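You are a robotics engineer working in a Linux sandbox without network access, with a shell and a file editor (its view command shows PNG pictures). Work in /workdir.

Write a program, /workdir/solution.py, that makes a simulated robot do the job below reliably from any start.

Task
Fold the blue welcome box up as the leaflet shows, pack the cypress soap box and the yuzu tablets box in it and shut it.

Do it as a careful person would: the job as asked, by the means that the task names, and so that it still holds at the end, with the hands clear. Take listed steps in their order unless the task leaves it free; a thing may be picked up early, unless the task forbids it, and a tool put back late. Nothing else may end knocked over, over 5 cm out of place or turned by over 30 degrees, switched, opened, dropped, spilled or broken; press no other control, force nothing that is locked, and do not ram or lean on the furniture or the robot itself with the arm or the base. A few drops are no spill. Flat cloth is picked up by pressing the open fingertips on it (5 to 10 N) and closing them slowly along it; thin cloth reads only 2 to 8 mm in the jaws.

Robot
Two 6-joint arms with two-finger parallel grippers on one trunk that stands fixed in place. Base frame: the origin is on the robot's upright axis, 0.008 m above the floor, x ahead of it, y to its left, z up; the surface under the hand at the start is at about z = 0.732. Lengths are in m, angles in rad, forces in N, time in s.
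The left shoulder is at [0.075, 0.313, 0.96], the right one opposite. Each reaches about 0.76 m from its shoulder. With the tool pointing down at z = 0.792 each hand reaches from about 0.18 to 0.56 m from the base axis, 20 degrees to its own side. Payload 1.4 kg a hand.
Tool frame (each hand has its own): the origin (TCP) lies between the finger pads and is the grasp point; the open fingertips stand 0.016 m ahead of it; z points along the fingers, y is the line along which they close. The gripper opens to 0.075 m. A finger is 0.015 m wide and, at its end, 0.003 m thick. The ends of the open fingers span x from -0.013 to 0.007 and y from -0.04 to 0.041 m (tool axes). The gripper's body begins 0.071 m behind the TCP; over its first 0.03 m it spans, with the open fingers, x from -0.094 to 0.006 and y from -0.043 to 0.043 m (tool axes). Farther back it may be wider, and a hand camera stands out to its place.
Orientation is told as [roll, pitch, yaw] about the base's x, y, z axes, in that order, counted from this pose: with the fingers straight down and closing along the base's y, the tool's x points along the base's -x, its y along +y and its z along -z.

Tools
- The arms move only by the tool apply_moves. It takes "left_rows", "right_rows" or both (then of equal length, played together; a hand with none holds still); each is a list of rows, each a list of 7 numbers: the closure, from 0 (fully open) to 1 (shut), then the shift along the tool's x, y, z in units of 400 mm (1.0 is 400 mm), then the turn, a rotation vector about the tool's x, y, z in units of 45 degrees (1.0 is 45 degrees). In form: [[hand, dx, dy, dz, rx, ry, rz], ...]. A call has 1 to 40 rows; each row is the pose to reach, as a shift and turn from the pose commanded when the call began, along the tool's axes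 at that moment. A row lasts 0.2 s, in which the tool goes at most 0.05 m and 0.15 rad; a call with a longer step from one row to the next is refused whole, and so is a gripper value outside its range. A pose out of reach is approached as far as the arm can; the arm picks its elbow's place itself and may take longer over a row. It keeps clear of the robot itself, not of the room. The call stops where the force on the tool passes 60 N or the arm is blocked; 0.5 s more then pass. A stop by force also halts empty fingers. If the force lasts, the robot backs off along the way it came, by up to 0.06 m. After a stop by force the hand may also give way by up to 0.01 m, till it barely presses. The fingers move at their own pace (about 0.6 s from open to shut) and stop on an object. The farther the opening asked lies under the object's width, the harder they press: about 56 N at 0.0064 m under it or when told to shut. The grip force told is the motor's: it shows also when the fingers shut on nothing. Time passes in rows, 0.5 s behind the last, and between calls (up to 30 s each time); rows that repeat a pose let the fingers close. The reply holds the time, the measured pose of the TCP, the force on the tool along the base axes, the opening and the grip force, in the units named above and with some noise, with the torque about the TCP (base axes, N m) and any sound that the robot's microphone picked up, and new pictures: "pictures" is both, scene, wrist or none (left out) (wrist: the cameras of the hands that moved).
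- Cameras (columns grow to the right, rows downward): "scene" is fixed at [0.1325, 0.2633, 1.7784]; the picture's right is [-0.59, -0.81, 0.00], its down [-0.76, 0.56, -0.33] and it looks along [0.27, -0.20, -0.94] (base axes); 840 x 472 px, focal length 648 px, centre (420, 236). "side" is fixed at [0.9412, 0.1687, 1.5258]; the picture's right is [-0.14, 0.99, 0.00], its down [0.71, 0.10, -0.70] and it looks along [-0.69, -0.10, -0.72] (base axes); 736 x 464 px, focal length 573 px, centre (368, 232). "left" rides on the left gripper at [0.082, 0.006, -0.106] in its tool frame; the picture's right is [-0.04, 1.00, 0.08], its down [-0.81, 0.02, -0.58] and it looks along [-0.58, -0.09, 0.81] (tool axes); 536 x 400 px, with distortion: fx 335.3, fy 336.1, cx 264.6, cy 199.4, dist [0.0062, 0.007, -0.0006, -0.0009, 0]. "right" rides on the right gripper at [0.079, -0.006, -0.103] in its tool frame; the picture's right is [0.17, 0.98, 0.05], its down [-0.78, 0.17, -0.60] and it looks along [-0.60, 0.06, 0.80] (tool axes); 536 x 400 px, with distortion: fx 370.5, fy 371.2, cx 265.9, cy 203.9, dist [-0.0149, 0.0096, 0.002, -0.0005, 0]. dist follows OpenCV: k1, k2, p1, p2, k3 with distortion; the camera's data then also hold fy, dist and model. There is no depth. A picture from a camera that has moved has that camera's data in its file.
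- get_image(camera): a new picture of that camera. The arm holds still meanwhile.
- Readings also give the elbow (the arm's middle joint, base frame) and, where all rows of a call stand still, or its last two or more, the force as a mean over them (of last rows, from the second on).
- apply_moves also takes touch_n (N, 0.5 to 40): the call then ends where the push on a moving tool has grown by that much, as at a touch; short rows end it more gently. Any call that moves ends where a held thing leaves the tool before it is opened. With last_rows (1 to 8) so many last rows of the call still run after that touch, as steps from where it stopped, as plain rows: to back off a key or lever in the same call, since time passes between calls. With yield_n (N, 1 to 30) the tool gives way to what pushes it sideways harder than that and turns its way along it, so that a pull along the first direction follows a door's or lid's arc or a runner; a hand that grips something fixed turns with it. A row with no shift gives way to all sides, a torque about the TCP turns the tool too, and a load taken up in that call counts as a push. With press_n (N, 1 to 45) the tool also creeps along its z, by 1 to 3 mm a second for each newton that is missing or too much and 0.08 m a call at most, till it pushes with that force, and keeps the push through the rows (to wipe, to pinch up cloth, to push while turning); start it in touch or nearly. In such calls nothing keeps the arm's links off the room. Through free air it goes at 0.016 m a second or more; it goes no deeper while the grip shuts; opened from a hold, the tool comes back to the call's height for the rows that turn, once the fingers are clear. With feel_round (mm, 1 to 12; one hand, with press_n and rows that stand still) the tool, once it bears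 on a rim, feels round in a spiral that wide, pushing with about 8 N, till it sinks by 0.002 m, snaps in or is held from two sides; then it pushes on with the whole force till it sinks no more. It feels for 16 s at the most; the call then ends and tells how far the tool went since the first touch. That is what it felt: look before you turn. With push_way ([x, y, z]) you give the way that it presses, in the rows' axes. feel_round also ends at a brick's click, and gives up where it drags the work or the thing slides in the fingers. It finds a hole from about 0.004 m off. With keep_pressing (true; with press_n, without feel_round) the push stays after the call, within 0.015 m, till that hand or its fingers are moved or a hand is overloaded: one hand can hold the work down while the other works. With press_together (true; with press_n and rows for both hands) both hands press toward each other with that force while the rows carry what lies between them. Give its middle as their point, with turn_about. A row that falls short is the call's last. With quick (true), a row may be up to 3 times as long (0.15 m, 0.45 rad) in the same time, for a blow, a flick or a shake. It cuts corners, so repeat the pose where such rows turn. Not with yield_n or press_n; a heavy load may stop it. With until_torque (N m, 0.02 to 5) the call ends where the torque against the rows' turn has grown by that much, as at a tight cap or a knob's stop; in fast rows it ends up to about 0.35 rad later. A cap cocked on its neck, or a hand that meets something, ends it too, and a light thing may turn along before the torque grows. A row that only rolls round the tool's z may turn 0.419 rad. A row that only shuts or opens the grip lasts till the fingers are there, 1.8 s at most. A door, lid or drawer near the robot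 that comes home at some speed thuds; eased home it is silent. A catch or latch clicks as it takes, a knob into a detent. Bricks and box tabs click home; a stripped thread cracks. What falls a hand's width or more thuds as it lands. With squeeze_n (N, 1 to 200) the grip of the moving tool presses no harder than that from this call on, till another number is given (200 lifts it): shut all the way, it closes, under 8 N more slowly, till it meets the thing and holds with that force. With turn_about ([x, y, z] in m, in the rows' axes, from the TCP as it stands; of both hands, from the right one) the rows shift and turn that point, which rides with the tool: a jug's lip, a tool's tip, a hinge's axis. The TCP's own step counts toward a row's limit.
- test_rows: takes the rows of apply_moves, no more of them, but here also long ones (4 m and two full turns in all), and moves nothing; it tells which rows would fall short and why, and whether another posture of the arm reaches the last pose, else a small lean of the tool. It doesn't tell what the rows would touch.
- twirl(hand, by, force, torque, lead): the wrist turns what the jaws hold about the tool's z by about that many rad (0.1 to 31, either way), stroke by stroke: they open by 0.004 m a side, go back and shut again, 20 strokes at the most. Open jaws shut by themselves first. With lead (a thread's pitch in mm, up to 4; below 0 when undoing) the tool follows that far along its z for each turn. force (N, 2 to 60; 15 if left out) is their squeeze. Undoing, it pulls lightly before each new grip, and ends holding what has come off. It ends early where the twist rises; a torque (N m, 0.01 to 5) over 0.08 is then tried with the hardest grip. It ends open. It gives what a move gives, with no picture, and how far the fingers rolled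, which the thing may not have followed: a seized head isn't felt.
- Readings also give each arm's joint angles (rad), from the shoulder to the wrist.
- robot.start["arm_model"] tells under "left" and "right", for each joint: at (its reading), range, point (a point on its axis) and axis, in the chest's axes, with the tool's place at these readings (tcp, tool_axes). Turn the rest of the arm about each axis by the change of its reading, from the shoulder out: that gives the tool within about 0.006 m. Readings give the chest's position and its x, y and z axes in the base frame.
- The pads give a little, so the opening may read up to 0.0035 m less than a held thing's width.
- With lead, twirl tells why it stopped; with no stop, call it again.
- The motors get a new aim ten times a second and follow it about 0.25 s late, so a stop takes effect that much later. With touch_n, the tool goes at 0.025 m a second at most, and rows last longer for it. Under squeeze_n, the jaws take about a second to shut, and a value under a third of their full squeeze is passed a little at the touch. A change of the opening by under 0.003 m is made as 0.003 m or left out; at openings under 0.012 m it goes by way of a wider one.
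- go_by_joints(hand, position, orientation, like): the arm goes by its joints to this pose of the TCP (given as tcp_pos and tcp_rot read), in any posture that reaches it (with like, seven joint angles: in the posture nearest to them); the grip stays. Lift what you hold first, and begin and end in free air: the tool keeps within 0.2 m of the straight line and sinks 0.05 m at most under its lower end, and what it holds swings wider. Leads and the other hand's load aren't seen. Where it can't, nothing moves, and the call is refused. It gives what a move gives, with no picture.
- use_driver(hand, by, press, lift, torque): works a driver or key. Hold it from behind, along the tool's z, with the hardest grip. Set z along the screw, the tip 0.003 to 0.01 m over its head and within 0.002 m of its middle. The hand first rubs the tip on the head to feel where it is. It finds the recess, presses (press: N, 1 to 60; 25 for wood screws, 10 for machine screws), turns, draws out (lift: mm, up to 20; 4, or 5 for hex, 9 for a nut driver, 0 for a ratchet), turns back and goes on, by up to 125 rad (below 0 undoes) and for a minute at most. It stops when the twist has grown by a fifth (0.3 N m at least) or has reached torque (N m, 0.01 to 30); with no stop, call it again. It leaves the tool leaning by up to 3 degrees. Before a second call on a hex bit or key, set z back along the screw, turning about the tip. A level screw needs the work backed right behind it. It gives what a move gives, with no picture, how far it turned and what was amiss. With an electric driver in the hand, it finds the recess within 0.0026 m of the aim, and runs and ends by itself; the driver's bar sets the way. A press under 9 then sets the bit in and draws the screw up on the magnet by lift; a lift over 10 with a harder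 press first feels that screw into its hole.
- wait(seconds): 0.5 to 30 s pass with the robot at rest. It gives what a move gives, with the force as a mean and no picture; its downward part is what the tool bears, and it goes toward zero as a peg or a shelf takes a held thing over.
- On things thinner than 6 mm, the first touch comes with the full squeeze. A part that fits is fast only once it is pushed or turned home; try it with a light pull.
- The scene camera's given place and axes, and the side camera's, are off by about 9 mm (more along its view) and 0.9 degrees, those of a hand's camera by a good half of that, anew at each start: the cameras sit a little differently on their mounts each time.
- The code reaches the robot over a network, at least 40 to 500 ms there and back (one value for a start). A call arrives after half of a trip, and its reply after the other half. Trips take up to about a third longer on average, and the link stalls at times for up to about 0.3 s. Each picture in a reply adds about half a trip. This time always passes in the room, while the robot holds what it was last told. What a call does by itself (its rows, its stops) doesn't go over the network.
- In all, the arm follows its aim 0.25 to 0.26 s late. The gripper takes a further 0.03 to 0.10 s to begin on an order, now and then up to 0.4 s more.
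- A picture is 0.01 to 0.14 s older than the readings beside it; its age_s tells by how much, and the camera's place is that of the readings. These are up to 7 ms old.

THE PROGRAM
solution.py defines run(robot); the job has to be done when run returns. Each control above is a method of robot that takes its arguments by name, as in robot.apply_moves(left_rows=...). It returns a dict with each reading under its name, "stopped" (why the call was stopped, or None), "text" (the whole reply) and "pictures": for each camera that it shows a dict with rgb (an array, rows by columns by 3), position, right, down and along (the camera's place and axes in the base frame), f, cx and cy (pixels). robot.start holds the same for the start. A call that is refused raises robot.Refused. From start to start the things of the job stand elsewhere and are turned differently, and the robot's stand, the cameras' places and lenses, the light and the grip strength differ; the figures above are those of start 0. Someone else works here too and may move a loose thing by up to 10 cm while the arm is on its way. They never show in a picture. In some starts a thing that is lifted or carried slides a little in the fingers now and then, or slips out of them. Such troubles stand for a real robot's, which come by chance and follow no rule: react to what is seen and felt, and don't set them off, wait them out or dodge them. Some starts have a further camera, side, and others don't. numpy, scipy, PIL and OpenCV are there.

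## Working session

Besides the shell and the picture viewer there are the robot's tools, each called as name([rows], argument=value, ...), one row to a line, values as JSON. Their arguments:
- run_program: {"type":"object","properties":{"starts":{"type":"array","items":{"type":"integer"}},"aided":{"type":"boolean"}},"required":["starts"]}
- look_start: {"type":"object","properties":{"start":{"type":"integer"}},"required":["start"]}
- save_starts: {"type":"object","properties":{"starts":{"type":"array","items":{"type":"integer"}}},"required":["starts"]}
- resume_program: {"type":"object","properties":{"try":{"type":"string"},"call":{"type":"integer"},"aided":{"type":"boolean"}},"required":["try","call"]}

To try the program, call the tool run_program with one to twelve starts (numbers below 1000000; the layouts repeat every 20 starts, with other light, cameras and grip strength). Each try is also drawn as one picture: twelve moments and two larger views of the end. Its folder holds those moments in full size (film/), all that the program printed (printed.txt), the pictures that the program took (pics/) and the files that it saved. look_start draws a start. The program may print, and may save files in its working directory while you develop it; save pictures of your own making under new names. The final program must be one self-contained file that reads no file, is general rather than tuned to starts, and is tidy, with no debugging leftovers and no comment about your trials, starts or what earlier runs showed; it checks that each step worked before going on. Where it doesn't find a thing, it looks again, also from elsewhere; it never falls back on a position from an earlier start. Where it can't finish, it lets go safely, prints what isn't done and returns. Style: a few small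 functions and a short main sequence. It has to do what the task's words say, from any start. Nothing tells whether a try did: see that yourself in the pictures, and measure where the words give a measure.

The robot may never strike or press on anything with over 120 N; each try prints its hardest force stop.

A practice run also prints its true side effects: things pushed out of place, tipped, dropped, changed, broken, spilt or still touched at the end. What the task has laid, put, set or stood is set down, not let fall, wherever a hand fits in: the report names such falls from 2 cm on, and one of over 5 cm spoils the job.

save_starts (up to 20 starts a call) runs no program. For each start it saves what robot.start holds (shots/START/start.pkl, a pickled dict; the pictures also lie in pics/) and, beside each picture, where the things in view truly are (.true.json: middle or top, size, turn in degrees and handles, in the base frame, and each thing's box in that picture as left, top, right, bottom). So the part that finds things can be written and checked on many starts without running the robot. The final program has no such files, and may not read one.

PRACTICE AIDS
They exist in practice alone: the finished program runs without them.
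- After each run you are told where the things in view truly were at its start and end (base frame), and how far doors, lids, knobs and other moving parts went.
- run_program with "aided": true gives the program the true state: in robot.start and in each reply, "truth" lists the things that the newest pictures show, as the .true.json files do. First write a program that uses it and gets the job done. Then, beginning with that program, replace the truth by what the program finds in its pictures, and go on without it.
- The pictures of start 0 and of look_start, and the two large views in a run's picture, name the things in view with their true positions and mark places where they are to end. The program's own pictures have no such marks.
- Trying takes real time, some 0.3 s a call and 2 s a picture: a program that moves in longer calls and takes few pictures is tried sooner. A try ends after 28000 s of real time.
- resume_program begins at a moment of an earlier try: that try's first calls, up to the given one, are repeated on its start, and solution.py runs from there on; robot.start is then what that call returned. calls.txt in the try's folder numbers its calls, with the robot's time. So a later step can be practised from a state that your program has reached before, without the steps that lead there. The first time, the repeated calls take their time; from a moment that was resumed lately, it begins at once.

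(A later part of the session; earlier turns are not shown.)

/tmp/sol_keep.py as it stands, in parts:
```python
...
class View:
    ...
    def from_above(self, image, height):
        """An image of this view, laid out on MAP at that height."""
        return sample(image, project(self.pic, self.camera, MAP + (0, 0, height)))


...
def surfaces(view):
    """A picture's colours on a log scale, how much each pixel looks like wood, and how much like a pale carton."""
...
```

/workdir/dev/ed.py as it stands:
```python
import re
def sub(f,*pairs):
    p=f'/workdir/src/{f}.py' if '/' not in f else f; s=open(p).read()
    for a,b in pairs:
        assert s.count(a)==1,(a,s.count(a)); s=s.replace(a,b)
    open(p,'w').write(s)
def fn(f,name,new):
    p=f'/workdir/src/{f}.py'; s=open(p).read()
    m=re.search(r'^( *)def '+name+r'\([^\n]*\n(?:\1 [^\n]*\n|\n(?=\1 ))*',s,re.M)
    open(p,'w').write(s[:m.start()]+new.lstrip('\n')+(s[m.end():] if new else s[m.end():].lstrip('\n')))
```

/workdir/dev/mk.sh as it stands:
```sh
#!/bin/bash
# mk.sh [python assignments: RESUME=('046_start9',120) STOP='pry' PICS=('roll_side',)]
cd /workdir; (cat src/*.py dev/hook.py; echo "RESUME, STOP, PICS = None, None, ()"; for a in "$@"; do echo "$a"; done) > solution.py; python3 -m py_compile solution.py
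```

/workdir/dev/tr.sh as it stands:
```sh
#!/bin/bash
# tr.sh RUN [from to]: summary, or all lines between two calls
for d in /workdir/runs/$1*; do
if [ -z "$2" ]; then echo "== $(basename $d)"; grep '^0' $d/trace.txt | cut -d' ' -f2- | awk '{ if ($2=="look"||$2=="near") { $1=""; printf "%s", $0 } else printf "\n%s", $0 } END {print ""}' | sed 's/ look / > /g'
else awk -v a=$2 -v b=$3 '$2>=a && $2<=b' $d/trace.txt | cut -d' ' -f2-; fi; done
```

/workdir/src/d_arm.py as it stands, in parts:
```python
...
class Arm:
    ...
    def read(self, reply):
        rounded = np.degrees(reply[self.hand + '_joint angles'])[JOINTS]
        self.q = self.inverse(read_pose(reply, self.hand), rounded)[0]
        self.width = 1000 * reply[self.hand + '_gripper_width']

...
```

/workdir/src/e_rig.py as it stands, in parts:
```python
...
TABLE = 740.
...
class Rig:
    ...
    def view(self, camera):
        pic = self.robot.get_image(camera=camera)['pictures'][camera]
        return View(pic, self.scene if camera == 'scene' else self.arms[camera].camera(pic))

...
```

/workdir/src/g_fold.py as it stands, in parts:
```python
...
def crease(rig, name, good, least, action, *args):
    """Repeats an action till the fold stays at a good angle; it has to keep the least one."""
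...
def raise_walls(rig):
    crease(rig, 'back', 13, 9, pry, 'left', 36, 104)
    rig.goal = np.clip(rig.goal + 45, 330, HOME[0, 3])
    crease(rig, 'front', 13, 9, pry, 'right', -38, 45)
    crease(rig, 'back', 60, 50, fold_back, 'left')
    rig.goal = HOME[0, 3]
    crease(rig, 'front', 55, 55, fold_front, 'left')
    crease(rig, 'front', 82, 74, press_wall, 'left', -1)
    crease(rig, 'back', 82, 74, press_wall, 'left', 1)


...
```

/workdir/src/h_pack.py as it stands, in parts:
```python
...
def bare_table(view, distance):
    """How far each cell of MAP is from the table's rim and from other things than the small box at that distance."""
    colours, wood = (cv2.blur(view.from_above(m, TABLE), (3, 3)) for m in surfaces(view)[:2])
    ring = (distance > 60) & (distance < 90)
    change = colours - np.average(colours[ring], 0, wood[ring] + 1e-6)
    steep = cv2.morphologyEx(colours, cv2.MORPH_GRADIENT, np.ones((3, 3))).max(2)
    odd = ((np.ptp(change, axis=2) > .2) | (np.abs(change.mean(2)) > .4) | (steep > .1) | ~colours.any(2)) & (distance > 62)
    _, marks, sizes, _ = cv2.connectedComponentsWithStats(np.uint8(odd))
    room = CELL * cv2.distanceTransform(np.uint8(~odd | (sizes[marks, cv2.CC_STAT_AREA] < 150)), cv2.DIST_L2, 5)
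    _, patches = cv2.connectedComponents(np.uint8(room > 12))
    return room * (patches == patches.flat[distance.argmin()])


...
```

View /workdir/v/m.png

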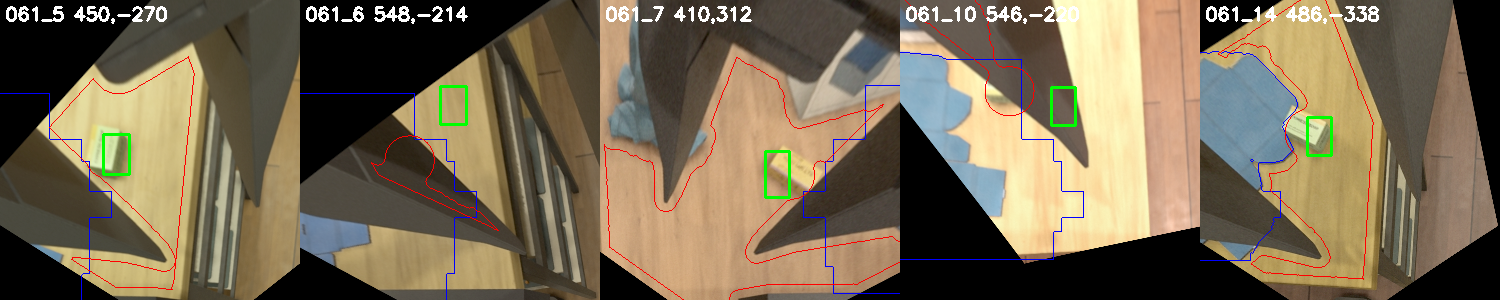

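```bash
cd /workdir; cat > /tmp/e.py <<'E'
exec(open('/workdir/dev/ed.py').read())
sub('h_pack',("""    colours, wood = (cv2.blur(view.from_above(m, TABLE), (3, 3)) for m in surfaces(view)[:2])
    ring = (distance > 60) & (distance < 90)
    change = colours - np.average(colours[ring], 0, wood[ring] + 1e-6)
""","""    colours, wood, pale = (cv2.blur(view.from_above(m, TABLE), (3, 3)) for m in surfaces(view))
    ring, table = (distance > 60) & (distance < 90), wood * pale > .3
    if table[ring].mean() < .3:
        return np.zeros_like(wood)
    change = colours - np.median(colours[ring & table], 0)
"""),(" | (steep > .1) | ~colours.any(2))"," | (steep > .1))"))
sub('g_fold',("rig.goal + 45, 330,","rig.goal + 45, 340,"),("crease(rig, 'front', 82, 74,","crease(rig, 'front', 81, 72,"),("crease(rig, 'back', 82, 74,","crease(rig, 'back', 79, 72,"))
E
python3 /tmp/e.py; python3 dev/fs.py 061_start5 061_start6 061_start7 061_start10 061_start14 055_start0 055_start2 055_start3 11 31 15 35 26 30 22 && python3 -c "
import cv2; im=cv2.imread('/workdir/v/m.png'); cv2.imwrite('/workdir/v/m.png',cv2.resize(im,None,fx=.55,fy=.55,interpolation=cv2.INTER_AREA))"; cat src/i_shut.py; for r in 5 8 10 13; do dev/tr.sh 061_start$r | grep -E "wing|tuck|lid" | cut -c1-170; done
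```

```text
# ---------------------------------------------------------------- shutting

TRAY = {'back': 89}


def riding(panel, folds, way):
    """A waypoint whose pose is given over the flat blank, carried along with a panel."""
    return panel_poses({**TRAY, **folds})[panel] @ way[0], way[1]


def fold_wing(rig, hand):
    """Sweeps a wing round with one finger and pinches it toward the lid, which the other finger backs."""
    def way(deg, force=0.):
        point, normal = on('left wing', {**TRAY, 'left wing': deg}, 163, np.interp(deg, (60, 130), (125, 120)), -2.5)
        width = np.interp(deg, (90, 135), (60, 55.5 - point[0]))
        return at(*point, out=60, width=width, spot=(-5, -width / 2, 0), push=force * normal)

    grip_front(rig, OTHER[hand])
    rig.go(hand, [shifted(way(-25), -30, 90, 30), shifted(way(-25), 0, 40, 15), way(-25)])
    for arc in ((0, 15, 30, 45), (60, 75, 90), (105, 120, 135)):
        rig.go(hand, [way(deg, np.interp(deg, (45, 105, 120, 135), (5, 3, 3, 2))) for deg in arc])
    rig.go(hand, [way(150, 1), way(165)], hold=20)
    rig.go(hand, [way(deg) for deg in (145, 130, 115, 100, 80)])
    rig.go(hand, [shifted(way(80), 0, 60, 20), PARK])
    free_front(rig, OTHER[hand])


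def fold_tuck(rig, hand):
    """Takes the tuck flap by its faces and turns it over."""
    def way(deg, lid=0., reach=22., width=0.):
        return riding('tuck', {'tuck': deg, 'lid': lid}, at(209 + reach, 30, 0, out=20, back=-90, width=width))

    now = rig.folds['tuck'], rig.folds['lid']
    rig.go(hand, [shifted(way(*now, 40, 50), 0, 120, 10), way(*now, 40, 50), way(*now, 22, 50)])
    rig.go(hand, way(*now, 22, 16), hold=2)
    rig.go(hand, way(*now), hold=3, squeeze_n=30)
    rig.go(hand, [way(deg, -deg / 7.5) for deg in np.linspace(now[0] + 10, 95, 8)], hold=20)
    rig.go(hand, [way(deg, (58 - deg) / 2.9) for deg in np.linspace(95, 58, 4)], hold=1)
    rig.go(hand, [way(58, 0, 22, 30)] * 3 + [way(58, 0, 70, 30), way(20, 0, 70, 30)], squeeze_n=200)


def ridge_way(lid, tuck, slack=0., down=0., ahead=0., reach=36.):
    """The open jaws astride the fold between the lid and the tuck flap, with a fingertip on each."""
    near = on('tuck', {'tuck': tuck}, 209 + reach, 25, -CARD / 2)[0] - (0, 0, CARD / 2)
    tilt = np.interp(lid, (0, 25), (np.interp(tuck, (60, 110), (-5, 5)), 30))
    width = (near[2] + CARD / 2) / cos(tilt) + slack
    return riding('lid', {'lid': lid},
                  at(*near, out=20, back=-89 - tilt, width=width, spot=(6.5, -width / 2, 0), push=(ahead, 0, -down)))


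def follow(rig, hand, ways, drag):
    """Goes through waypoints, pushing along the way the harder the more the hand trails; gives that push."""
    for last, way in zip(ways, ways[1:]):
        along = (way[0] - last[0])[:3, 3] / gap(way[0], last[0])[0]
        rig.go(hand, pushing(way, *way[1][1:] + drag * along))
        drag = np.clip(drag + .2 * rig.trail(hand) @ along, 0, 9)
    return drag


def lid_way(deg, width, tilt, force=0.):
    point, normal = on('lid', {**TRAY, 'lid': deg}, 175.5, 25, -2)
    return at(*point, out=20, back=tilt, width=width, spot=(6.5, width / 2, 0), push=force * normal)


def close_lid(rig, hand):
    """Brings the lid down with the tuck flap bent in, so that it passes behind the front wall."""
    def ridge(*degs):
        return [ridge_way(deg, np.interp(deg, (28, 48), (105, 123)), down=np.interp(deg, (0, 28, 60), (5, 4, 2.5)))
                for deg in degs]

    grip_front(rig, OTHER[hand], at(-53, 48, 44, out=50))
    if rig.folds['tuck'] < 40:
        fold_tuck(rig, hand)
    else:
        rig.go(hand, shifted(ridge_way(0, 30, 35), 0, 120, 30))
    rig.go(hand, ridge_way(0, 30, 35, reach=40))
    rig.go(hand, [ridge_way(0, deg, 12, 5, 1) for deg in (60, 75, 90)] + ridge(4))
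    drag = follow(rig, hand, ridge(4, 12, 20, 28), .5)
    free_front(rig, OTHER[hand])
    follow(rig, hand, ridge(28, 38, 48, 56, 63, 68), drag / 2)
    rig.go(hand, [lid_way(71, 46, 18, 3), lid_way(74, 65, 5, 3)])
    rig.go(hand, [lid_way(82, 65, 0, 4), lid_way(90, 65, 0, 5)])
    rig.go(hand, lid_way(90, 65, 0, 12), hold=30)
    rig.go(hand, [shifted(lid_way(90, 65, 0), 0, 0, z) for z in (0, 15)], step=4)
    rig.go(hand, shifted(lid_way(90, 65, 0), 0, 0, 100))


def shut(rig):
    for hand in HANDS:
        crease(rig, hand + ' wing', 86, 78, fold_wing, hand)
    attempt(rig, close_lid, 'right')
    rig.look([{'lid': lid, 'tuck': tuck} for lid in range(0, 94, 3) for tuck in (0, 40, 55, 70, min(105, 178 - lid))])
    if rig.folds['lid'] < 86:
        raise Trouble(f"the lid stands open by {90 - rig.folds['lid']:.0f} degrees")
80 slide  > 264,-2,1 e0,0,0 back-0-1
103 slide  > 332,0,0 e0,-1,0 back19-3
136 slide  > 384,0,0 e0,-1,0 back77-3 lfe1+1 lbe-1+0 rfe0+1 rbe-1-1
200 slide  > 377,0,0 e0,-1,0 front79+0 back71-0 rfe-2+0 rbe-1+0
358 fold_wing left > 379,-1,0 e1,0,0 > 375,-11,2 e1,0,0 lw91+0
378 fold_wing right > 375,-11,2 e-1,0,0 > 368,5,0 e0,0,0 rw91-1
397 close_lid right > 371,5,0 e0,0,0
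427   c 14,1,93 z3 t0 y 18,2,92 z21 t0 > 380,7,0 e0,-1,0 lid91-0 tuck88-4
63 slide  > 304,2,0 e0,0,0 back-0-1
87 slide  > 354,0,0 e1,0,0 back14-1
129 slide  > 385,0,0 e1,0,0 back77-2 lfe1+1 lbe-1-0 rfe0+1 rbe-1-1
240 slide  > 376,1,1 e0,1,0 front78+1 back74-1 rfe-6-0 rbe-1+0
399 fold_wing left > 376,2,1 e2,0,0 > 372,-17,4 e1,-1,0 lw91+1
419 fold_wing right > 373,-17,4 e1,-1,0 > 365,-5,2 e0,0,0 rw90+1
438 close_lid right > 374,-3,0 e0,0,0
470   c 16,2,-89 z3 t0 y 15,2,-90 z20 t0 > 377,-1,-4 e1,1,0 lid91-3 tuck88+1
84 slide  > 347,2,0 e1,0,0 back-0-0
108 slide  > 381,-1,1 e1,0,1 back17-2
342 fold_wing left > 371,3,1 e3,0,0 > 368,-15,4 e2,0,1 lw91+2
362 fold_wing right > 374,-2,0 e2,0,1 > 370,13,-4 e1,1,0 rw92-62
382 fold_wing right > 370,13,-4 e0,1,1 rw92-61 > 364,27,-8 e1,-1,0 rw96+3
401 close_lid right > 381,2,0 e2,0,0
433   c 12,-1,93 z3 t0 y 17,-1,95 z20 t0 > 383,4,-1 e1,-1,0 lid91-4 tuck88-2
80 slide  > 261,-4,-1 e1,0,-1 back0-1
104 slide  > 324,0,-1 e1,-1,0 back16-1
157 slide  > 376,-3,-1 e1,0,0 back77-3 lfe0+1 lbe-1+0 rfe0-0 rbe-1+1
369 fold_wing left > 376,-1,-1 e1,-1,0 > 373,-8,-1 e1,-1,0 lw89+1
388 fold_wing right > 374,-8,-1 e1,-1,0 > 369,6,-4 e0,0,-1 rw93+0
407 close_lid right > 368,5,-3 e0,-1,0
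437   c 12,1,-91 z3 t0 y 14,0,89 z21 t0 > 372,7,-4 e0,0,0 lid92-4 tuck88-1
```

View /workdir/v/m.png

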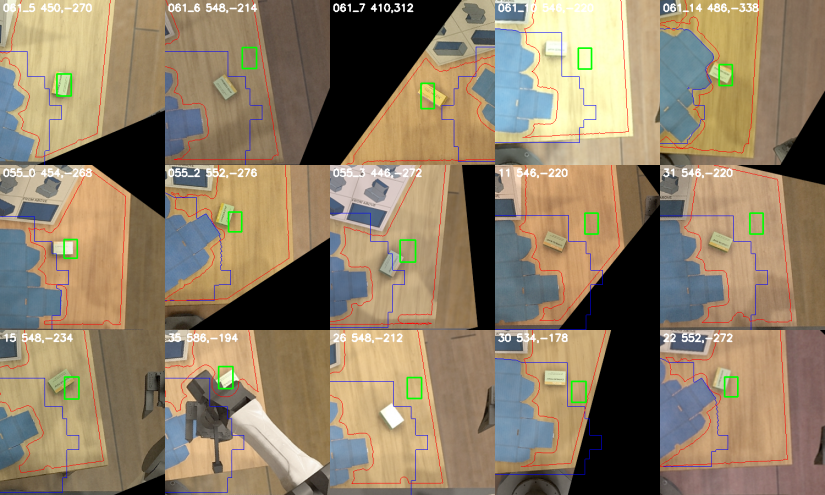

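```bash
cd /workdir; dev/mk.sh; python3 -c "import ast;ast.parse(open('/workdir/solution.py').read())"; tail -3 solution.py
```

```text
        pickle.dump(dict(log=D.log, arms={h: dict(vars(a), told=None) for h, a in D.rig.arms.items()}), open('log.pkl', 'wb'))
FIX, ONCE, FINE = {}, False, ()
RESUME, STOP, PICS = None, None, ()
```

run_program(starts=[4,6,7,14], aided=true)

```text
start 4: the program ran to its end; ended at 1122 s after 578 calls; force stops 0; side effects: none; picture: runs/062_start4/film.png
truly, at the start (base frame, m): blue welcome box middle [0.308, -0.063, 0.748], turned -111.0 degrees; cypress soap box middle [0.447, -0.425, 0.757], turned -121.0 degrees; blue welcome box inside top [0.312, -0.065, 0.75], turned -111.0 degrees; yuzu tablets box middle [0.563, 0.277, 0.754], turned -95.0 degrees; blue welcome box right outer wall middle [0.265, -0.178, 0.748], turned to -0.0 degrees (shut 90.0, open 0.0); blue welcome box right back ear middle [0.342, -0.196, 0.748], turned to 0.0 degrees (shut 90.0, open 0.0); blue welcome box right wall top middle [0.253, -0.208, 0.748], turned to -0.0 degrees (shut 90.0, open 0.0); blue welcome box right inner wall middle [0.242, -0.238, 0.748], turned to -0.0 degrees (shut 90.0, open 0.0); blue welcome box right front ear middle [0.194, -0.141, 0.748], turned to -0.0 degrees (shut 90.0, open 0.0); blue welcome box back wall middle [0.383, -0.092, 0.748], turned to -0.0 degrees (shut 90.0, open 0.0); blue welcome box right lid wing middle [0.421, -0.216, 0.748], turned to 0.0 degrees (shut 90.0, open 0.0); blue welcome box front wall middle [0.233, -0.035, 0.748], turned to 0.0 degrees (shut 90.0, open 0.0); blue welcome box lid middle [0.457, -0.119, 0.748], turned to -0.0 degrees (shut 90.0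, open 0.0); blue welcome box left back ear middle [0.421, 0.014, 0.748], turned to 0.0 degrees (shut 90.0, open 0.0); blue welcome box left outer wall middle [0.351, 0.051, 0.748], turned to -0.0 degrees (shut 90.0, open 0.0); blue welcome box tuck flap middle [0.528, -0.146, 0.748], turned to -0.0 degrees (shut 90.0, open 0.0)
truly, at the end (base frame, m): blue welcome box middle [0.382, -0.02, 0.748], turned -88.0 degrees; cypress soap box middle [0.392, -0.021, 0.76], turned -88.0 degrees; blue welcome box inside top [0.386, -0.02, 0.75], turned -88.0 degrees; yuzu tablets box middle [0.395, -0.01, 0.777], turned 92.0 degrees; blue welcome box right wall top middle [0.384, -0.11, 0.806], turned to 92.1 degrees (shut 90.0, open 0.0); blue welcome box right front ear middle [0.355, -0.111, 0.776], turned to 89.4 degrees (shut 90.0, open 0.0); blue welcome box left wall top middle [0.379, 0.07, 0.806], turned to 91.8 degrees (shut 90.0, open 0.0); blue welcome box right outer wall middle [0.384, -0.113, 0.778], turned to 89.5 degrees (shut 90.0, open 0.0); blue welcome box right lid wing middle [0.385, -0.101, 0.783], turned to 91.6 degrees (shut 90.0, open 0.0); blue welcome box right inner wall middle [0.384, -0.106, 0.778], turned to 87.2 degrees (shut 90.0, open 0.0); blue welcome box left front ear middle [0.35, 0.069, 0.776], turned to 89.4 degrees (shut 90.0, open 0.0); blue welcome box left outer wall middle [0.379, 0.074, 0.778], turned to 89.5 degrees (shut 90.0, open 0.0); blue welcome box right back ear middle [0.413, -0.109, 0.776], turned to 89.5 degrees (shut 90.0, open 0.0); blue welcome box left inner wall middle [0.379, 0.067, 0.778], turned to 87.5 degrees (shut 90.0, open 0.0); blue welcome box left lid wing middle [0.38, 0.061, 0.783], turned to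 92.5 degrees (shut 90.0, open 0.0); blue welcome box left back ear middle [0.408, 0.071, 0.776], turned to 89.4 degrees (shut 90.0, open 0.0)
truly, parts that move: blue welcome box right outer wall turns from 90 (shut) to 0 (open) degrees: -0 at the start, -2.8 to 90.4 on the way, 89.5 at the end; blue welcome box right back ear turns from 90 (shut) to 0 (open) degrees: 0 at the start, -27.8 to 150.2 on the way, 89.5 at the end; blue welcome box right wall top turns from 90 (shut) to 0 (open) degrees: -0 at the start, -0.7 to 99.5 on the way, 92.1 at the end; blue welcome box right inner wall turns from 90 (shut) to 0 (open) degrees: -0 at the start, -0.2 to 110.5 on the way, 87.2 at the end; blue welcome box right front ear turns from 90 (shut) to 0 (open) degrees: -0 at the start, -19.8 to 151.8 on the way, 89.4 at the end; blue welcome box back wall turns from 90 (shut) to 0 (open) degrees: -0 at the start, -0 to 147.8 on the way, 91.2 at the end; blue welcome box right lid wing turns from 90 (shut) to 0 (open) degrees: 0 at the start, 0 to 159.1 on the way, 91.6 at the end; blue welcome box front wall turns from 90 (shut) to 0 (open) degrees: 0 at the start, 0 to 145.2 on the way, 89.3 at the end
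DONE 1530 s

start 6: the program ran to its end; ended at 976 s after 508 calls; force stops 0; side effects: none; picture: runs/062_start6/film.png
truly, at the start (base frame, m): blue welcome box middle [0.29, 0.174, 0.74], turned -82.0 degrees; cypress soap box middle [0.439, -0.124, 0.747], turned -144.0 degrees; blue welcome box inside top [0.294, 0.175, 0.742], turned -82.0 degrees; yuzu tablets box middle [0.399, 0.504, 0.747], turned 149.0 degrees; blue welcome box left inner wall middle [0.265, 0.359, 0.74], turned to -0.0 degrees (shut 90.0, open 0.0); blue welcome box left wall top middle [0.269, 0.328, 0.74], turned to -0.0 degrees (shut 90.0, open 0.0); blue welcome box left outer wall middle [0.273, 0.296, 0.74], turned to -0.0 degrees (shut 90.0, open 0.0); blue welcome box left back ear middle [0.353, 0.297, 0.74], turned to 0.0 degrees (shut 90.0, open 0.0); blue welcome box left front ear middle [0.196, 0.275, 0.74], turned to -0.0 degrees (shut 90.0, open 0.0); blue welcome box left lid wing middle [0.434, 0.298, 0.74], turned to 0.0 degrees (shut 90.0, open 0.0); blue welcome box back wall middle [0.37, 0.185, 0.74], turned to -0.0 degrees (shut 90.0, open 0.0); blue welcome box front wall middle [0.211, 0.163, 0.74], turned to 0.0 degrees (shut 90.0, open 0.0); blue welcome box lid middle [0.448, 0.196, 0.74], turned to -0.0 degrees (shut 90.0, open 0.0); blue welcome box tuck flap middle [0.523, 0.206, 0.74], turned to -0.0 degrees (shut 90.0, open 0.0); blue welcome box right back ear middle [0.384, 0.074, 0.74], turned to 0.0 degrees (shut 90.0, open 0.0); blue welcome box right outer wall middle [0.307, 0.053, 0.74], turned to -0.0 degrees (shut 90.0, open 0.0)
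truly, at the end (base frame, m): blue welcome box middle [0.388, 0.015, 0.74], turned -92.0 degrees; cypress soap box middle [0.401, 0.016, 0.75], turned -92.0 degrees; blue welcome box inside top [0.392, 0.015, 0.742], turned -92.0 degrees; yuzu tablets box middle [0.401, 0.017, 0.768], turned 88.0 degrees; blue welcome box left wall top middle [0.391, 0.106, 0.798], turned to 93.7 degrees (shut 90.0, open 0.0); blue welcome box left front ear middle [0.362, 0.106, 0.768], turned to 89.4 degrees (shut 90.0, open 0.0); blue welcome box right wall top middle [0.386, -0.075, 0.798], turned to 92.9 degrees (shut 90.0, open 0.0); blue welcome box left outer wall middle [0.391, 0.109, 0.769], turned to 89.5 degrees (shut 90.0, open 0.0); blue welcome box left inner wall middle [0.391, 0.102, 0.77], turned to 85.6 degrees (shut 90.0, open 0.0); blue welcome box left lid wing middle [0.392, 0.096, 0.775], turned to 92.6 degrees (shut 90.0, open 0.0); blue welcome box right front ear middle [0.356, -0.074, 0.768], turned to 89.4 degrees (shut 90.0, open 0.0); blue welcome box right outer wall middle [0.386, -0.078, 0.769], turned to 89.5 degrees (shut 90.0, open 0.0); blue welcome box right inner wall middle [0.386, -0.071, 0.77], turned to 86.4 degrees (shut 90.0, open 0.0); blue welcome box right lid wing middle [0.387, -0.066, 0.775], turned to 92.2 degrees (shut 90.0, open 0.0); blue welcome box left back ear middle [0.419, 0.105, 0.767], turned to 89.5 degrees (shut 90.0, open 0.0); blue welcome box right back ear middle [0.414, -0.075, 0.767], turned to 89.5 degrees (shut 90.0, open 0.0)
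truly, parts that move: blue welcome box left inner wall turns from 90 (shut) to 0 (open) degrees: -0 at the start, -0 to 110.1 on the way, 85.6 at the end; blue welcome box left wall top turns from 90 (shut) to 0 (open) degrees: -0 at the start, -0 to 99.5 on the way, 93.7 at the end; blue welcome box left outer wall turns from 90 (shut) to 0 (open) degrees: -0 at the start, -0 to 90.4 on the way, 89.5 at the end; blue welcome box left back ear turns from 90 (shut) to 0 (open) degrees: 0 at the start, -20.6 to 146 on the way, 89.5 at the end; blue welcome box left front ear turns from 90 (shut) to 0 (open) degrees: -0 at the start, -15.5 to 151.2 on the way, 89.4 at the end; blue welcome box left lid wing turns from 90 (shut) to 0 (open) degrees: 0 at the start, 0 to 161.3 on the way, 92.6 at the end; blue welcome box back wall turns from 90 (shut) to 0 (open) degrees: -0 at the start, -0 to 145.4 on the way, 91.3 at the end; blue welcome box front wall turns from 90 (shut) to 0 (open) degrees: 0 at the start, 0 to 143.8 on the way, 89.2 at the end
DONE 1440 s

start 7: the program ran to its end; ended at 983 s after 475 calls; force stops 0; side effects: none; picture: runs/062_start7/film.png
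truly, at the start (base frame, m): blue welcome box middle [0.351, -0.049, 0.735], turned -125.0 degrees; cypress soap box middle [0.482, -0.322, 0.743], turned -16.0 degrees; blue welcome box inside top [0.354, -0.051, 0.736], turned -125.0 degrees; yuzu tablets box middle [0.414, 0.289, 0.741], turned -123.0 degrees; blue welcome box left front ear middle [0.35, 0.089, 0.735], turned to -0.0 degrees (shut 90.0, open 0.0); blue welcome box front wall middle [0.285, -0.003, 0.735], turned to 0.0 degrees (shut 90.0, open 0.0); blue welcome box left outer wall middle [0.421, 0.052, 0.735], turned to -0.0 degrees (shut 90.0, open 0.0); blue welcome box left wall top middle [0.439, 0.078, 0.735], turned to -0.0 degrees (shut 90.0, open 0.0); blue welcome box left inner wall middle [0.457, 0.104, 0.735], turned to -0.0 degrees (shut 90.0, open 0.0); blue welcome box left back ear middle [0.48, -0.002, 0.735], turned to 0.0 degrees (shut 90.0, open 0.0); blue welcome box right front ear middle [0.221, -0.095, 0.735], turned to -0.0 degrees (shut 90.0, open 0.0); blue welcome box back wall middle [0.417, -0.095, 0.735], turned to -0.0 degrees (shut 90.0, open 0.0); blue welcome box right outer wall middle [0.28, -0.149, 0.735], turned to -0.0 degrees (shut 90.0, open 0.0); blue welcome box left lid wing middle [0.541, -0.056, 0.735], turned to 0.0 degrees (shut 90.0, open 0.0); blue welcome box right wall top middle [0.262, -0.175, 0.735], turned to -0.0 degrees (shut 90.0, open 0.0); blue welcome box right back ear middle [0.351, -0.186, 0.735], turned to 0.0 degrees (shut 90.0, open 0.0)
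truly, at the end (base frame, m): blue welcome box middle [0.377, -0.004, 0.735], turned -93.0 degrees; cypress soap box middle [0.39, -0.003, 0.746], turned 88.0 degrees; blue welcome box inside top [0.381, -0.004, 0.736], turned -93.0 degrees; yuzu tablets box middle [0.39, -0.007, 0.763], turned 87.0 degrees; blue welcome box right wall top middle [0.372, -0.094, 0.792], turned to 94.3 degrees (shut 90.0, open 0.0); blue welcome box right front ear middle [0.342, -0.092, 0.762], turned to 89.4 degrees (shut 90.0, open 0.0); blue welcome box left wall top middle [0.382, 0.087, 0.792], turned to 92.8 degrees (shut 90.0, open 0.0); blue welcome box right outer wall middle [0.371, -0.097, 0.764], turned to 89.5 degrees (shut 90.0, open 0.0); blue welcome box right lid wing middle [0.373, -0.085, 0.769], turned to 90.2 degrees (shut 90.0, open 0.0); blue welcome box right inner wall middle [0.372, -0.09, 0.764], turned to 85.0 degrees (shut 90.0, open 0.0); blue welcome box left front ear middle [0.353, 0.088, 0.762], turned to 89.4 degrees (shut 90.0, open 0.0); blue welcome box left outer wall middle [0.382, 0.09, 0.764], turned to 89.5 degrees (shut 90.0, open 0.0); blue welcome box right back ear middle [0.4, -0.095, 0.762], turned to 89.5 degrees (shut 90.0, open 0.0); blue welcome box left inner wall middle [0.382, 0.083, 0.764], turned to 86.5 degrees (shut 90.0, open 0.0); blue welcome box left lid wing middle [0.383, 0.078, 0.769], turned to 91.5 degrees (shut 90.0, open 0.0); blue welcome box left back ear middle [0.41, 0.085, 0.762], turned to 89.5 degrees (shut 90.0, open 0.0)
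truly, parts that move: blue welcome box left front ear turns from 90 (shut) to 0 (open) degrees: -0 at the start, -13.8 to 159.7 on the way, 89.4 at the end; blue welcome box front wall turns from 90 (shut) to 0 (open) degrees: 0 at the start, 0 to 143.1 on the way, 89.2 at the end; blue welcome box left outer wall turns from 90 (shut) to 0 (open) degrees: -0 at the start, -0 to 90.4 on the way, 89.5 at the end; blue welcome box left wall top turns from 90 (shut) to 0 (open) degrees: -0 at the start, -0 to 99.1 on the way, 92.8 at the end; blue welcome box left inner wall turns from 90 (shut) to 0 (open) degrees: -0 at the start, -0 to 110.1 on the way, 86.5 at the end; blue welcome box left back ear turns from 90 (shut) to 0 (open) degrees: 0 at the start, -23.5 to 151.9 on the way, 89.5 at the end; blue welcome box right front ear turns from 90 (shut) to 0 (open) degrees: -0 at the start, -13.8 to 150.5 on the way, 89.4 at the end; blue welcome box back wall turns from 90 (shut) to 0 (open) degrees: -0 at the start, -0 to 146.7 on the way, 91.2 at the end
DONE 1426 s

start 14: the program ran to its end; ended at 941 s after 467 calls; force stops 0; side effects: none; picture: runs/062_start14/film.png
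truly, at the start (base frame, m): blue welcome box middle [0.429, -0.057, 0.736], turned -134.0 degrees; cypress soap box middle [0.505, -0.312, 0.744], turned -115.0 degrees; blue welcome box inside top [0.432, -0.06, 0.738], turned -134.0 degrees; yuzu tablets box middle [0.601, 0.391, 0.742], turned -64.0 degrees; blue welcome box right lid wing middle [0.471, -0.242, 0.736], turned to 0.0 degrees (shut 90.0, open 0.0); blue welcome box right inner wall middle [0.299, -0.191, 0.736], turned to -0.0 degrees (shut 90.0, open 0.0); blue welcome box right back ear middle [0.407, -0.193, 0.736], turned to 0.0 degrees (shut 90.0, open 0.0); blue welcome box right wall top middle [0.321, -0.168, 0.736], turned to -0.0 degrees (shut 90.0, open 0.0); blue welcome box right outer wall middle [0.343, -0.145, 0.736], turned to -0.0 degrees (shut 90.0, open 0.0)
truly, at the end (base frame, m): blue welcome box middle [0.391, -0.003, 0.736], turned -89.0 degrees; cypress soap box middle [0.403, -0.002, 0.747], turned -88.0 degrees; blue welcome box inside top [0.395, -0.003, 0.738], turned -89.0 degrees; yuzu tablets box middle [0.399, -0.003, 0.763], turned -88.0 degrees; blue welcome box right wall top middle [0.393, -0.093, 0.794], turned to 92.3 degrees (shut 90.0, open 0.0); blue welcome box right front ear middle [0.364, -0.094, 0.764], turned to 89.4 degrees (shut 90.0, open 0.0); blue welcome box left wall top middle [0.389, 0.087, 0.794], turned to 91.9 degrees (shut 90.0, open 0.0); blue welcome box left front ear middle [0.359, 0.086, 0.764], turned to 89.4 degrees (shut 90.0, open 0.0); blue welcome box right outer wall middle [0.393, -0.097, 0.766], turned to 89.5 degrees (shut 90.0, open 0.0); blue welcome box right inner wall middle [0.393, -0.089, 0.766], turned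 to 87.0 degrees (shut 90.0, open 0.0); blue welcome box right lid wing middle [0.394, -0.084, 0.771], turned to 92.2 degrees (shut 90.0, open 0.0); blue welcome box left outer wall middle [0.389, 0.09, 0.766], turned to 89.5 degrees (shut 90.0, open 0.0); blue welcome box left lid wing middle [0.39, 0.079, 0.771], turned to 89.8 degrees (shut 90.0, open 0.0); blue welcome box left inner wall middle [0.389, 0.083, 0.766], turned to 87.4 degrees (shut 90.0, open 0.0); blue welcome box left back ear middle [0.417, 0.088, 0.763], turned to 89.5 degrees (shut 90.0, open 0.0); blue welcome box front wall middle [0.339, -0.004, 0.765], turned to 89.1 degrees (shut 90.0, open 0.0)
truly, parts that move: blue welcome box right lid wing turns from 90 (shut) to 0 (open) degrees: 0 at the start, 0 to 160.4 on the way, 92.2 at the end; blue welcome box right inner wall turns from 90 (shut) to 0 (open) degrees: -0 at the start, -0.1 to 111 on the way, 87 at the end; blue welcome box right back ear turns from 90 (shut) to 0 (open) degrees: 0 at the start, -18.9 to 150.4 on the way, 89.5 at the end; blue welcome box right wall top turns from 90 (shut) to 0 (open) degrees: -0 at the start, -0.5 to 98.2 on the way, 92.3 at the end; blue welcome box right outer wall turns from 90 (shut) to 0 (open) degrees: -0 at the start, -1.5 to 90.4 on the way, 89.5 at the end; blue welcome box left front ear turns from 90 (shut) to 0 (open) degrees: -0 at the start, -16.7 to 153.5 on the way, 89.4 at the end; blue welcome box left wall top turns from 90 (shut) to 0 (open) degrees: -0 at the start, -0.1 to 99.7 on the way, 91.9 at the end; blue welcome box left inner wall turns from 90 (shut) to 0 (open) degrees: -0 at the start, -0 to 110.2 on the way, 87.4 at the end
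DONE 1360 s
```

```bash
cd /workdir; mkdir -p keep; cat src/*.py > keep/sol_062.py; cat dev/sum.py; python3 dev/sum.py 062; for r in 4 6 7 14; do echo; dev/tr.sh 062_start$r | grep -E "slide|pry|!|TROUBLE" | cut -c1-100; done
```

```text
# sum.py RUN..: one compact line per try, with anomalies only
import sys,glob,os,re
for d in sorted(sum((glob.glob(f'/workdir/runs/{a}*') for a in sys.argv[1:]),[]),key=lambda d:(d.split('_')[0],int(d.split('start')[1]))):
    if not os.path.exists(d+'/trace.txt'): print(os.path.basename(d),open(d+'/printed.txt').read()[-200:]); continue
    L=[l.rstrip('\n').split(' ',2)[1:] for l in open(d+'/trace.txt') if l[0]=='0']; o=[]; last=None; key=None
    for n,s in L:
        w=s.split()
        if w[0] in('blank','near') or 'heard: click' in s: continue
        if w[0] in('cal','c','y'): continue
        if w[0]=='spot':
            if min(map(float,re.findall(r'([\d.]+)@',s)))<.6: o.append(f'[{n} {s.strip()}]')
        elif w[0]=='look':
            m=key and re.search(r' '+key+r'(-?\d+)',s)
            if m: o[idx]=o[idx].split('=')[0]+'='+m.group(1)
            e=re.search(r' e(-?\d+),(-?\d+),(-?\d+)',s); bad=[x for x in re.findall(r'([a-z]+)(-?\d+)([+-]\d+)',s) if abs(int(x[2]))>(9 if x[0] not in('rt','ri','lt','li','tuck') else 40)]
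            if e and max(abs(int(x)) for x in e.groups())>3 or bad: o.append(f"[{n}{e.group(0) if e else ''} {' '.join(''.join(b) for b in bad)}]")
        elif w[0] in('!','TROUBLE','FAILED','DONE','STOP','CRASH'): o.append(f'[{n} {s[:400 if w[0]=="CRASH" else 110]}]'.replace("the arm would meet the ",""))
        else:
            h=w[1][0] if len(w)>1 else ''
            key={'pry':'back' if h=='l' else 'front','fold_back':'back','fold_front':'front','press_wall':'back' if w[-1]=='1' else 'front','fold_ear':h+w[-1][0]+'e','roll_side':h+'t','seat':h+'t','fold_wing':h+'w','close_lid':'lid'}.get(w[0])
            o.append((f'{n}:' if s==last else '')+w[0].replace('fold_','').replace('_side','').replace('_wall','')); idx=len(o)-1; last=s
    print(os.path.basename(d),' '.join(o))
062_start4 slide 84:slide 103:slide 120:slide pry=18 slide 165:slide 182:slide 197:slide pry=15 [212 ! pry+8 right hand : row 7 (row 7: robot's body; short by 0.011 m and 0.035 rad)] [213 ! pry+9 right hand : row 1 (row 1: robot's body; short by 0.018 m and 0.052 rad)] slide 233:slide 246:slide 258:slide pry=27 back=78 slide front=85 press=87 ear=84 ear=87 ear=86 ear=87 roll=77 seat=92 roll=82 seat=92 put_in put_in wing=93 wing=92 close_lid=92 [578 DONE]
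062_start6 set_aside slide 111:slide 131:slide 146:slide pry=17 slide 188:slide pry=14 back=77 slide front=84 press=85 ear=84 ear=87 ear=85 ear=87 roll=85 seat=93 roll=89 [364 e1,-1,1 lo70-37] seat=94 put_in put_in wing=93 wing=92 close_lid=91 [508 DONE]
062_start7 set_aside slide 108:slide pry=16 slide pry=17 back=15 [161 ! fold_back+7 the left forearm leant on something, up to 20 N] [161 ! fold_back+7 stopped in row 15 (left hand): the arm was blocked; the commanded pose is now the measured one] [161 TROUBLE a move has ended early (stopped in row 15 (left hand): the arm was blocked; the commanded pose is now ] 166:back=77 [169 ! fold_back+7 the left forearm leant on something, up to 9 N] slide front=84 press=86 ear=87 ear=92 slide ear=83 ear=87 roll=81 seat=95 roll=93 [330 e1,-1,0 lo69-37] seat=93 put_in put_in wing=92 wing=90 close_lid=92 [475 DONE]
062_start14 set_aside slide 112:slide pry=19 slide pry=13 163:pry=20 back=77 slide front=84 press=84 ear=84 ear=88 ear=86 ear=88 roll=77 seat=92 roll=78 [323 e-1,1,0 lo32-31] seat=92 put_in put_in wing=90 wing=92 close_lid=91 [467 DONE]

63 slide  > 287,-60,-14 e0,0,-1 back-0-1
84 slide  > 280,-51,-9 e0,1,0 back-0-1
103 slide  > 277,-47,-7 e1,1,-1 back-0-1
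120 slide  > 276,-46,-6 e1,0,-1 back-0-1
136 pry left 36 104 > 274,-46,-5 e0,0,0 back18-0
146 slide  > 289,-44,-4 e0,0,-1 back17+1
165 slide  > 312,-42,1 e0,0,-1 back17-1
182 slide  > 317,-37,0 e0,0,0 back16+0
197 slide  > 321,-33,-1 e0,0,0 back16-0
210 pry right -38 45
212 ! pry+8 right hand : row 7 (row 7: the arm would meet the robot's body; short by 0.011 m and 0.0
213 ! pry+9 right hand : row 1 (row 1: the arm would meet the robot's body; short by 0.018 m and 0.0
220 slide  > 324,-28,-2 e0,0,-1 back16-0
233 slide  > 326,-24,-2 e0,0,0 back16-0
246 slide  > 328,-21,-2 e0,0,0 back16-0
258 slide  > 329,-18,-2 e-1,0,0 back16-0
270 pry right -38 45 > 331,-19,-2 e-1,-1,0 floor17-1 front27+0 back17-1
291 slide  > 376,-17,1 e0,0,0 back78-4 lfe1+2 lbe-1+1 rfe0+1 rbe-1+1
415 ! seat+5 heard: click > 374,-13,1 e1,0,-1 ro90+0 rt92-2 ri87+3
444 ! roll_side+18 heard: click > 372,-13,1 e0,1,-1 lbe89-2 lo90+1 lt82+8 li98-8

81 slide  > 271,96,3 e1,-1,1 back-0-1
111 slide  > 263,62,0 e1,0,0 back-0-1
131 slide  > 260,45,-1 e1,-1,0 back-0-0
146 slide  > 260,35,-2 e1,0,0 back-0-0
159 pry left 36 104 > 257,36,-2 e1,-1,0 back17-0
169 slide  > 328,28,-5 e0,0,0 back16+1
188 slide  > 339,7,0 e0,0,0 back16-0
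201 pry right -38 45 > 337,5,1 e0,-1,0 front14-1 back15-0
222 slide  > 380,5,0 e0,0,0 back77-3 lfe1+2 lbe-1+1 rfe0+1 rbe-1+2
335 ! roll_side+18 heard: click > 386,8,-1 e1,0,0 rbe89-4 ro90+1 rt85+6 ri94-4
374 ! roll_side+18 heard: click > 386,11,-1 e1,-1,0 lbe89-4 lo90+0 lt89-1 li90-2

81 slide  > 286,-28,-4 e0,0,0 back-0-0
108 slide  > 282,-15,-2 e0,0,0 back-0-0
121 pry left 36 104 > 272,-15,-1 e0,0,0 back16+1
131 slide  > 337,-11,1 e0,-1,0 back16-1
148 pry right -38 45 > 338,-12,2 e0,-1,0 front17-1 back15-0
161 ! fold_back+7 the left forearm leant on something, up to 20 N
161 ! fold_back+7 stopped in row 15 (left hand): the arm was blocked; the commanded pose is now the 
161 TROUBLE a move has ended early (stopped in row 15 (left hand): the arm was blocked; the commande
169 ! fold_back+7 the left forearm leant on something, up to 9 N > 341,-6,1 e0,0,-1 back77-1
177 slide  > 376,-6,-1 e0,-1,0 back77-3 lfe1-1 lbe-1+0 rfe0-1 rbe-1+1
243 slide  > 381,2,-1 e0,0,0 front74-1 back77+1 rfe-1-1 rbe-8+0
301 ! roll_side+18 heard: click > 384,-1,0 e1,-1,0 rbe89-5 ro90+1 rt81+9 ri98-7
340 ! roll_side+18 heard: click > 380,-4,0 e2,-1,0 lo90+0 lt93-2 li86+4

81 slide  > 359,-27,-17 e-1,0,0 back-0-1
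112 slide  > 349,-17,-3 e0,1,0 back-0+0
129 pry left 36 104 > 341,-19,-2 e0,0,0 back19+0
139 slide  > 379,-14,1 e-1,0,0 back19-1
153 pry right -38 45 > 386,-14,1 e-1,0,0 front13-0 back18-0
163 pry right -38 45 > 392,-14,2 e-3,0,0 floor17+0 front20-0 back17+0
184 slide  > 380,-8,0 e-1,0,0 back77-2 lfe1+2 lbe-1+1 rfe0+2 rbe-1+1
304 ! seat+5 heard: click > 386,-7,0 e1,0,0 ro90+1 rt92-2 ri87+3
343 ! seat+5 heard: click > 386,-7,0 e0,0,0 tuck-0+7 lo90+1 lt92-2 li87+3
```

View /workdir/runs/062_start4/film.png

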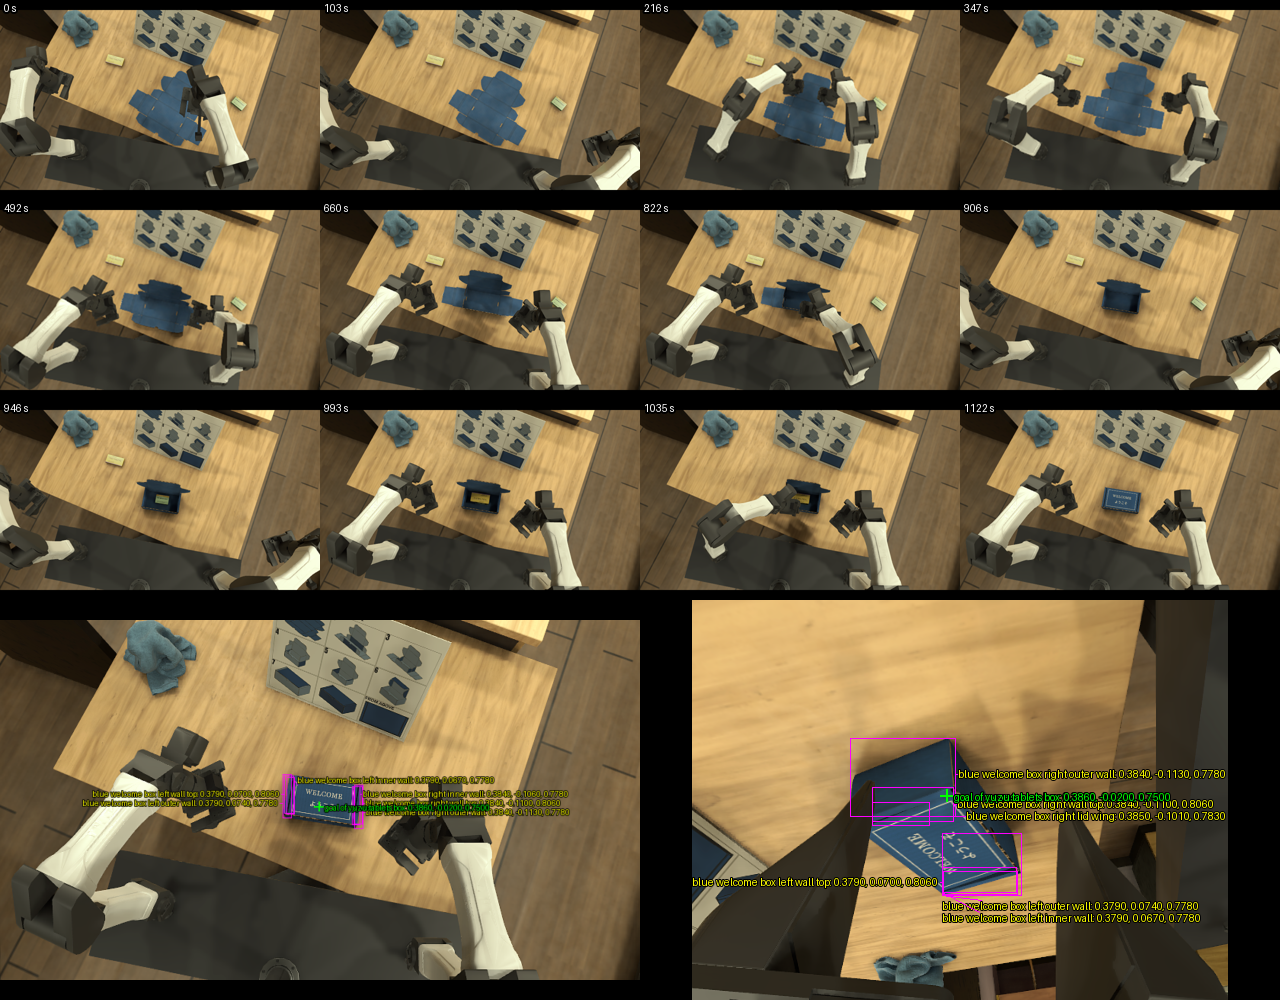

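```bash
cd /workdir; awk '$1==1 && ($2>=64 && $2<=79 || $2>=147 && $2<=160 || $2>=221 && $2<=228)' runs/062_start4/trace.txt | cut -c3-130 | sed 's/slide+//'; echo; awk '$1==1 && $2>=82 && $2<=98' runs/062_start6/trace.txt | cut -c3-130| sed 's/slide+//'; echo;  awk '$1==1 && ($2>=159 && $2<=162 || $2>=168 && $2<=170)' runs/062_start7/trace.txt | cut -c3-130
```

```text
64 17 || l 69,4,7 e1,-1,2 r -7,199,6 e2,1,1
65 19 || l 64,1,3 e1,3,-2 r -9,191,6 e0,1,1
66 19 || l 59,-5,3 e0,4,-1 r -8,183,5 e0,2,1
67 19 || l 55,-1,4 e1,-1,0 r -7,176,4 e0,1,1
68 19 |box -4,-2,2| l 52,5,4 e1,-2,1 r -7,172,4 e-1,3,1
69 19 |box -5,-3,3| l 50,11,3 e4,-5,1 r -6,170,5 e-2,8,2
70 19 |box -8,-4,4| l 47,20,4 e4,-4,1 r -5,161,6 e-2,6,2
71 19 |box -9,-4,5| l 41,30,5 e2,-2,2 r -5,158,6 e-3,10,2
72 19 |box -10,-5,6| l 37,37,4 e3,-3,1 r -5,145,7 e-4,4,2
73 19 |box -11,-5,6| l 35,43,4 e5,-5,1 r -4,140,7 e-3,6,1
74 19 |box -12,-7,7| l 28,52,4 e3,-4,1 r -1,129,7 e-1,2,1
75 19 |box -12,-7,7| l 20,59,4 e-1,-5,1 r -2,125,7 e-3,5,2
76 19 |box -12,-7,7| l 16,65,4 e0,-6,1 r 1,117,8 e-1,5,3
77 19 |box -12,-7,7| l 13,72,4 e2,-7,0 r 0,110,7 e-2,5,1
78 19 |box -12,-7,7| l 7,82,4 e0,-5,0 r 2,101,7 e-1,4,2
79 19 |box -12,-7,7| l 1,90,4 e-1,-5,0 r 1,93,7 e-3,4,2
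147 17 || l -150,153,6 e0,0,1 r -186,234,5 e2,1,0
148 19 || l -146,154,5 e-4,1,1 r -185,235,5 e-4,1,0
149 19 || l -139,153,5 e-4,1,0 r -180,235,5 e-8,0,0
150 19 || l -134,155,5 e-4,-1,1 r -172,233,5 e-7,2,0
151 19 |box 3,0,0| l -131,161,5 e-5,1,1 r -169,230,5 e-12,3,0
152 19 |box 8,2,1| l -128,164,4 e-6,0,0 r -159,226,7 e-10,3,-1
153 19 |box 14,3,2| l -124,169,4 e-6,1,0 r -148,222,8 e-7,2,-1
154 19 |box 14,3,2| l -118,172,5 e-5,0,0 r -141,218,9 e-8,2,-1
155 19 |box 14,3,2| l -111,175,5 e-2,-1,0 r -132,215,9 e-6,3,-2
156 19 |box 14,3,2| l -105,178,5 e-1,-1,1 r -124,211,9 e-6,3,-2
157 19 |box 14,3,2| l -102,183,4 e-2,-1,1 r -115,207,9 e-5,3,-2
158 19 |box 14,3,2| l -97,186,4 e-2,-2,1 r -106,204,9 e-4,3,-2
159 19 |box 14,3,2| l -94,188,4 e-3,-3,1 r -97,199,10 e-4,2,-1
160 19 |box 14,3,2| l -91,191,4 e-4,-4,1 r -90,196,10 e-5,3,-2
221 17 || l -117,163,6 e1,1,1 r -45,266,7 e2,1,2
222 19 || l -115,163,4 e-5,1,0 r -48,257,5 e-1,1,0
223 19 || l -107,162,5 e-5,1,0 r -48,251,4 e-1,2,0
224 19 || l -101,167,5 e-2,-2,0 r -47,246,4 e-5,4,1
225 19 || l -99,174,4 e-3,-2,0 r -45,241,5 e-8,7,2
226 19 |box 2,5,0| l -97,181,4 e-4,-2,1 r -38,231,7 e-6,4,2
227 19 |box 3,6,0| l -95,187,4 e-5,-3,0 r -29,222,7 e-2,3,2
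228 19 |box 3,6,0| l -88,194,5 e-1,-3,2 r -25,215,7 e-3,3,3

82 17 || l 11,295,7 e2,1,2 r 40,-80,9 e0,1,4
83 19 || l 8,289,3 e0,2,-1 r 38,-85,6 e2,3,2
84 19 || l 6,281,4 e0,3,0 r 34,-94,7 e1,2,3
85 19 || l 6,273,3 e0,4,0 r 33,-90,4 e2,-3,0
86 19 |box -1,-4,0| l 5,265,4 e0,4,1 r 31,-85,4 e1,-6,1
87 19 |box -4,-9,-1| l 4,258,5 e-1,6,2 r 28,-75,4 e0,-5,0
88 19 |box -5,-13,-1| l 3,248,5 e-2,4,2 r 26,-68,4 e0,-7,0
89 19 |box -8,-18,-2| l 3,239,6 e-1,4,3 r 24,-58,3 e-1,-6,-1
90 19 |box -10,-21,-2| l 3,229,6 e-1,3,3 r 21,-48,4 e-2,-4,0
91 19 |box -12,-25,-3| l 3,220,5 e-1,2,2 r 21,-39,4 e-1,-4,-1
92 19 |box -12,-27,-3| l 2,214,6 e-2,5,3 r 21,-35,4 e0,-8,0
93 19 |box -14,-30,-3| l 0,204,5 e-4,3,3 r 19,-24,4 e0,-7,-1
94 19 |box -15,-35,-3| l -1,198,6 e-4,6,3 r 18,-14,4 e0,-5,-1
95 19 |box -17,-38,-3| l -1,187,6 e-4,3,3 r 15,-2,5 e-1,-2,-1
96 19 |box -17,-41,-3| l 0,177,6 e-2,1,3 r 13,6,5 e-1,-3,0
97 19 |box -19,-44,-4| l -1,170,5 e-3,3,3 r 10,16,5 e-3,-1,1
98 19 |box -19,-48,-4| l -1,162,5 e-2,4,2 r 10,19,4 e-2,-7,1

159 hold+3 || r 1,169,21 e1,4,3
160 hold+4 || r -7,170,2 e-7,5,-5
161 fold_back+7 || l 196,169,43 e-6,71,23
162 retreat+8 || l 146,161,128 e-3,-2,-2 r -45,176,123 e-5,-1,-7
168 hold+4 || r -8,170,1 e-8,5,-6
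169 fold_back+7 || l 203,102,20 e1,4,0
170 fold_back+8 lid=10 lbe=-3 lw=7 rbe=-3|| l -46,96,85 e6,-2,4
```

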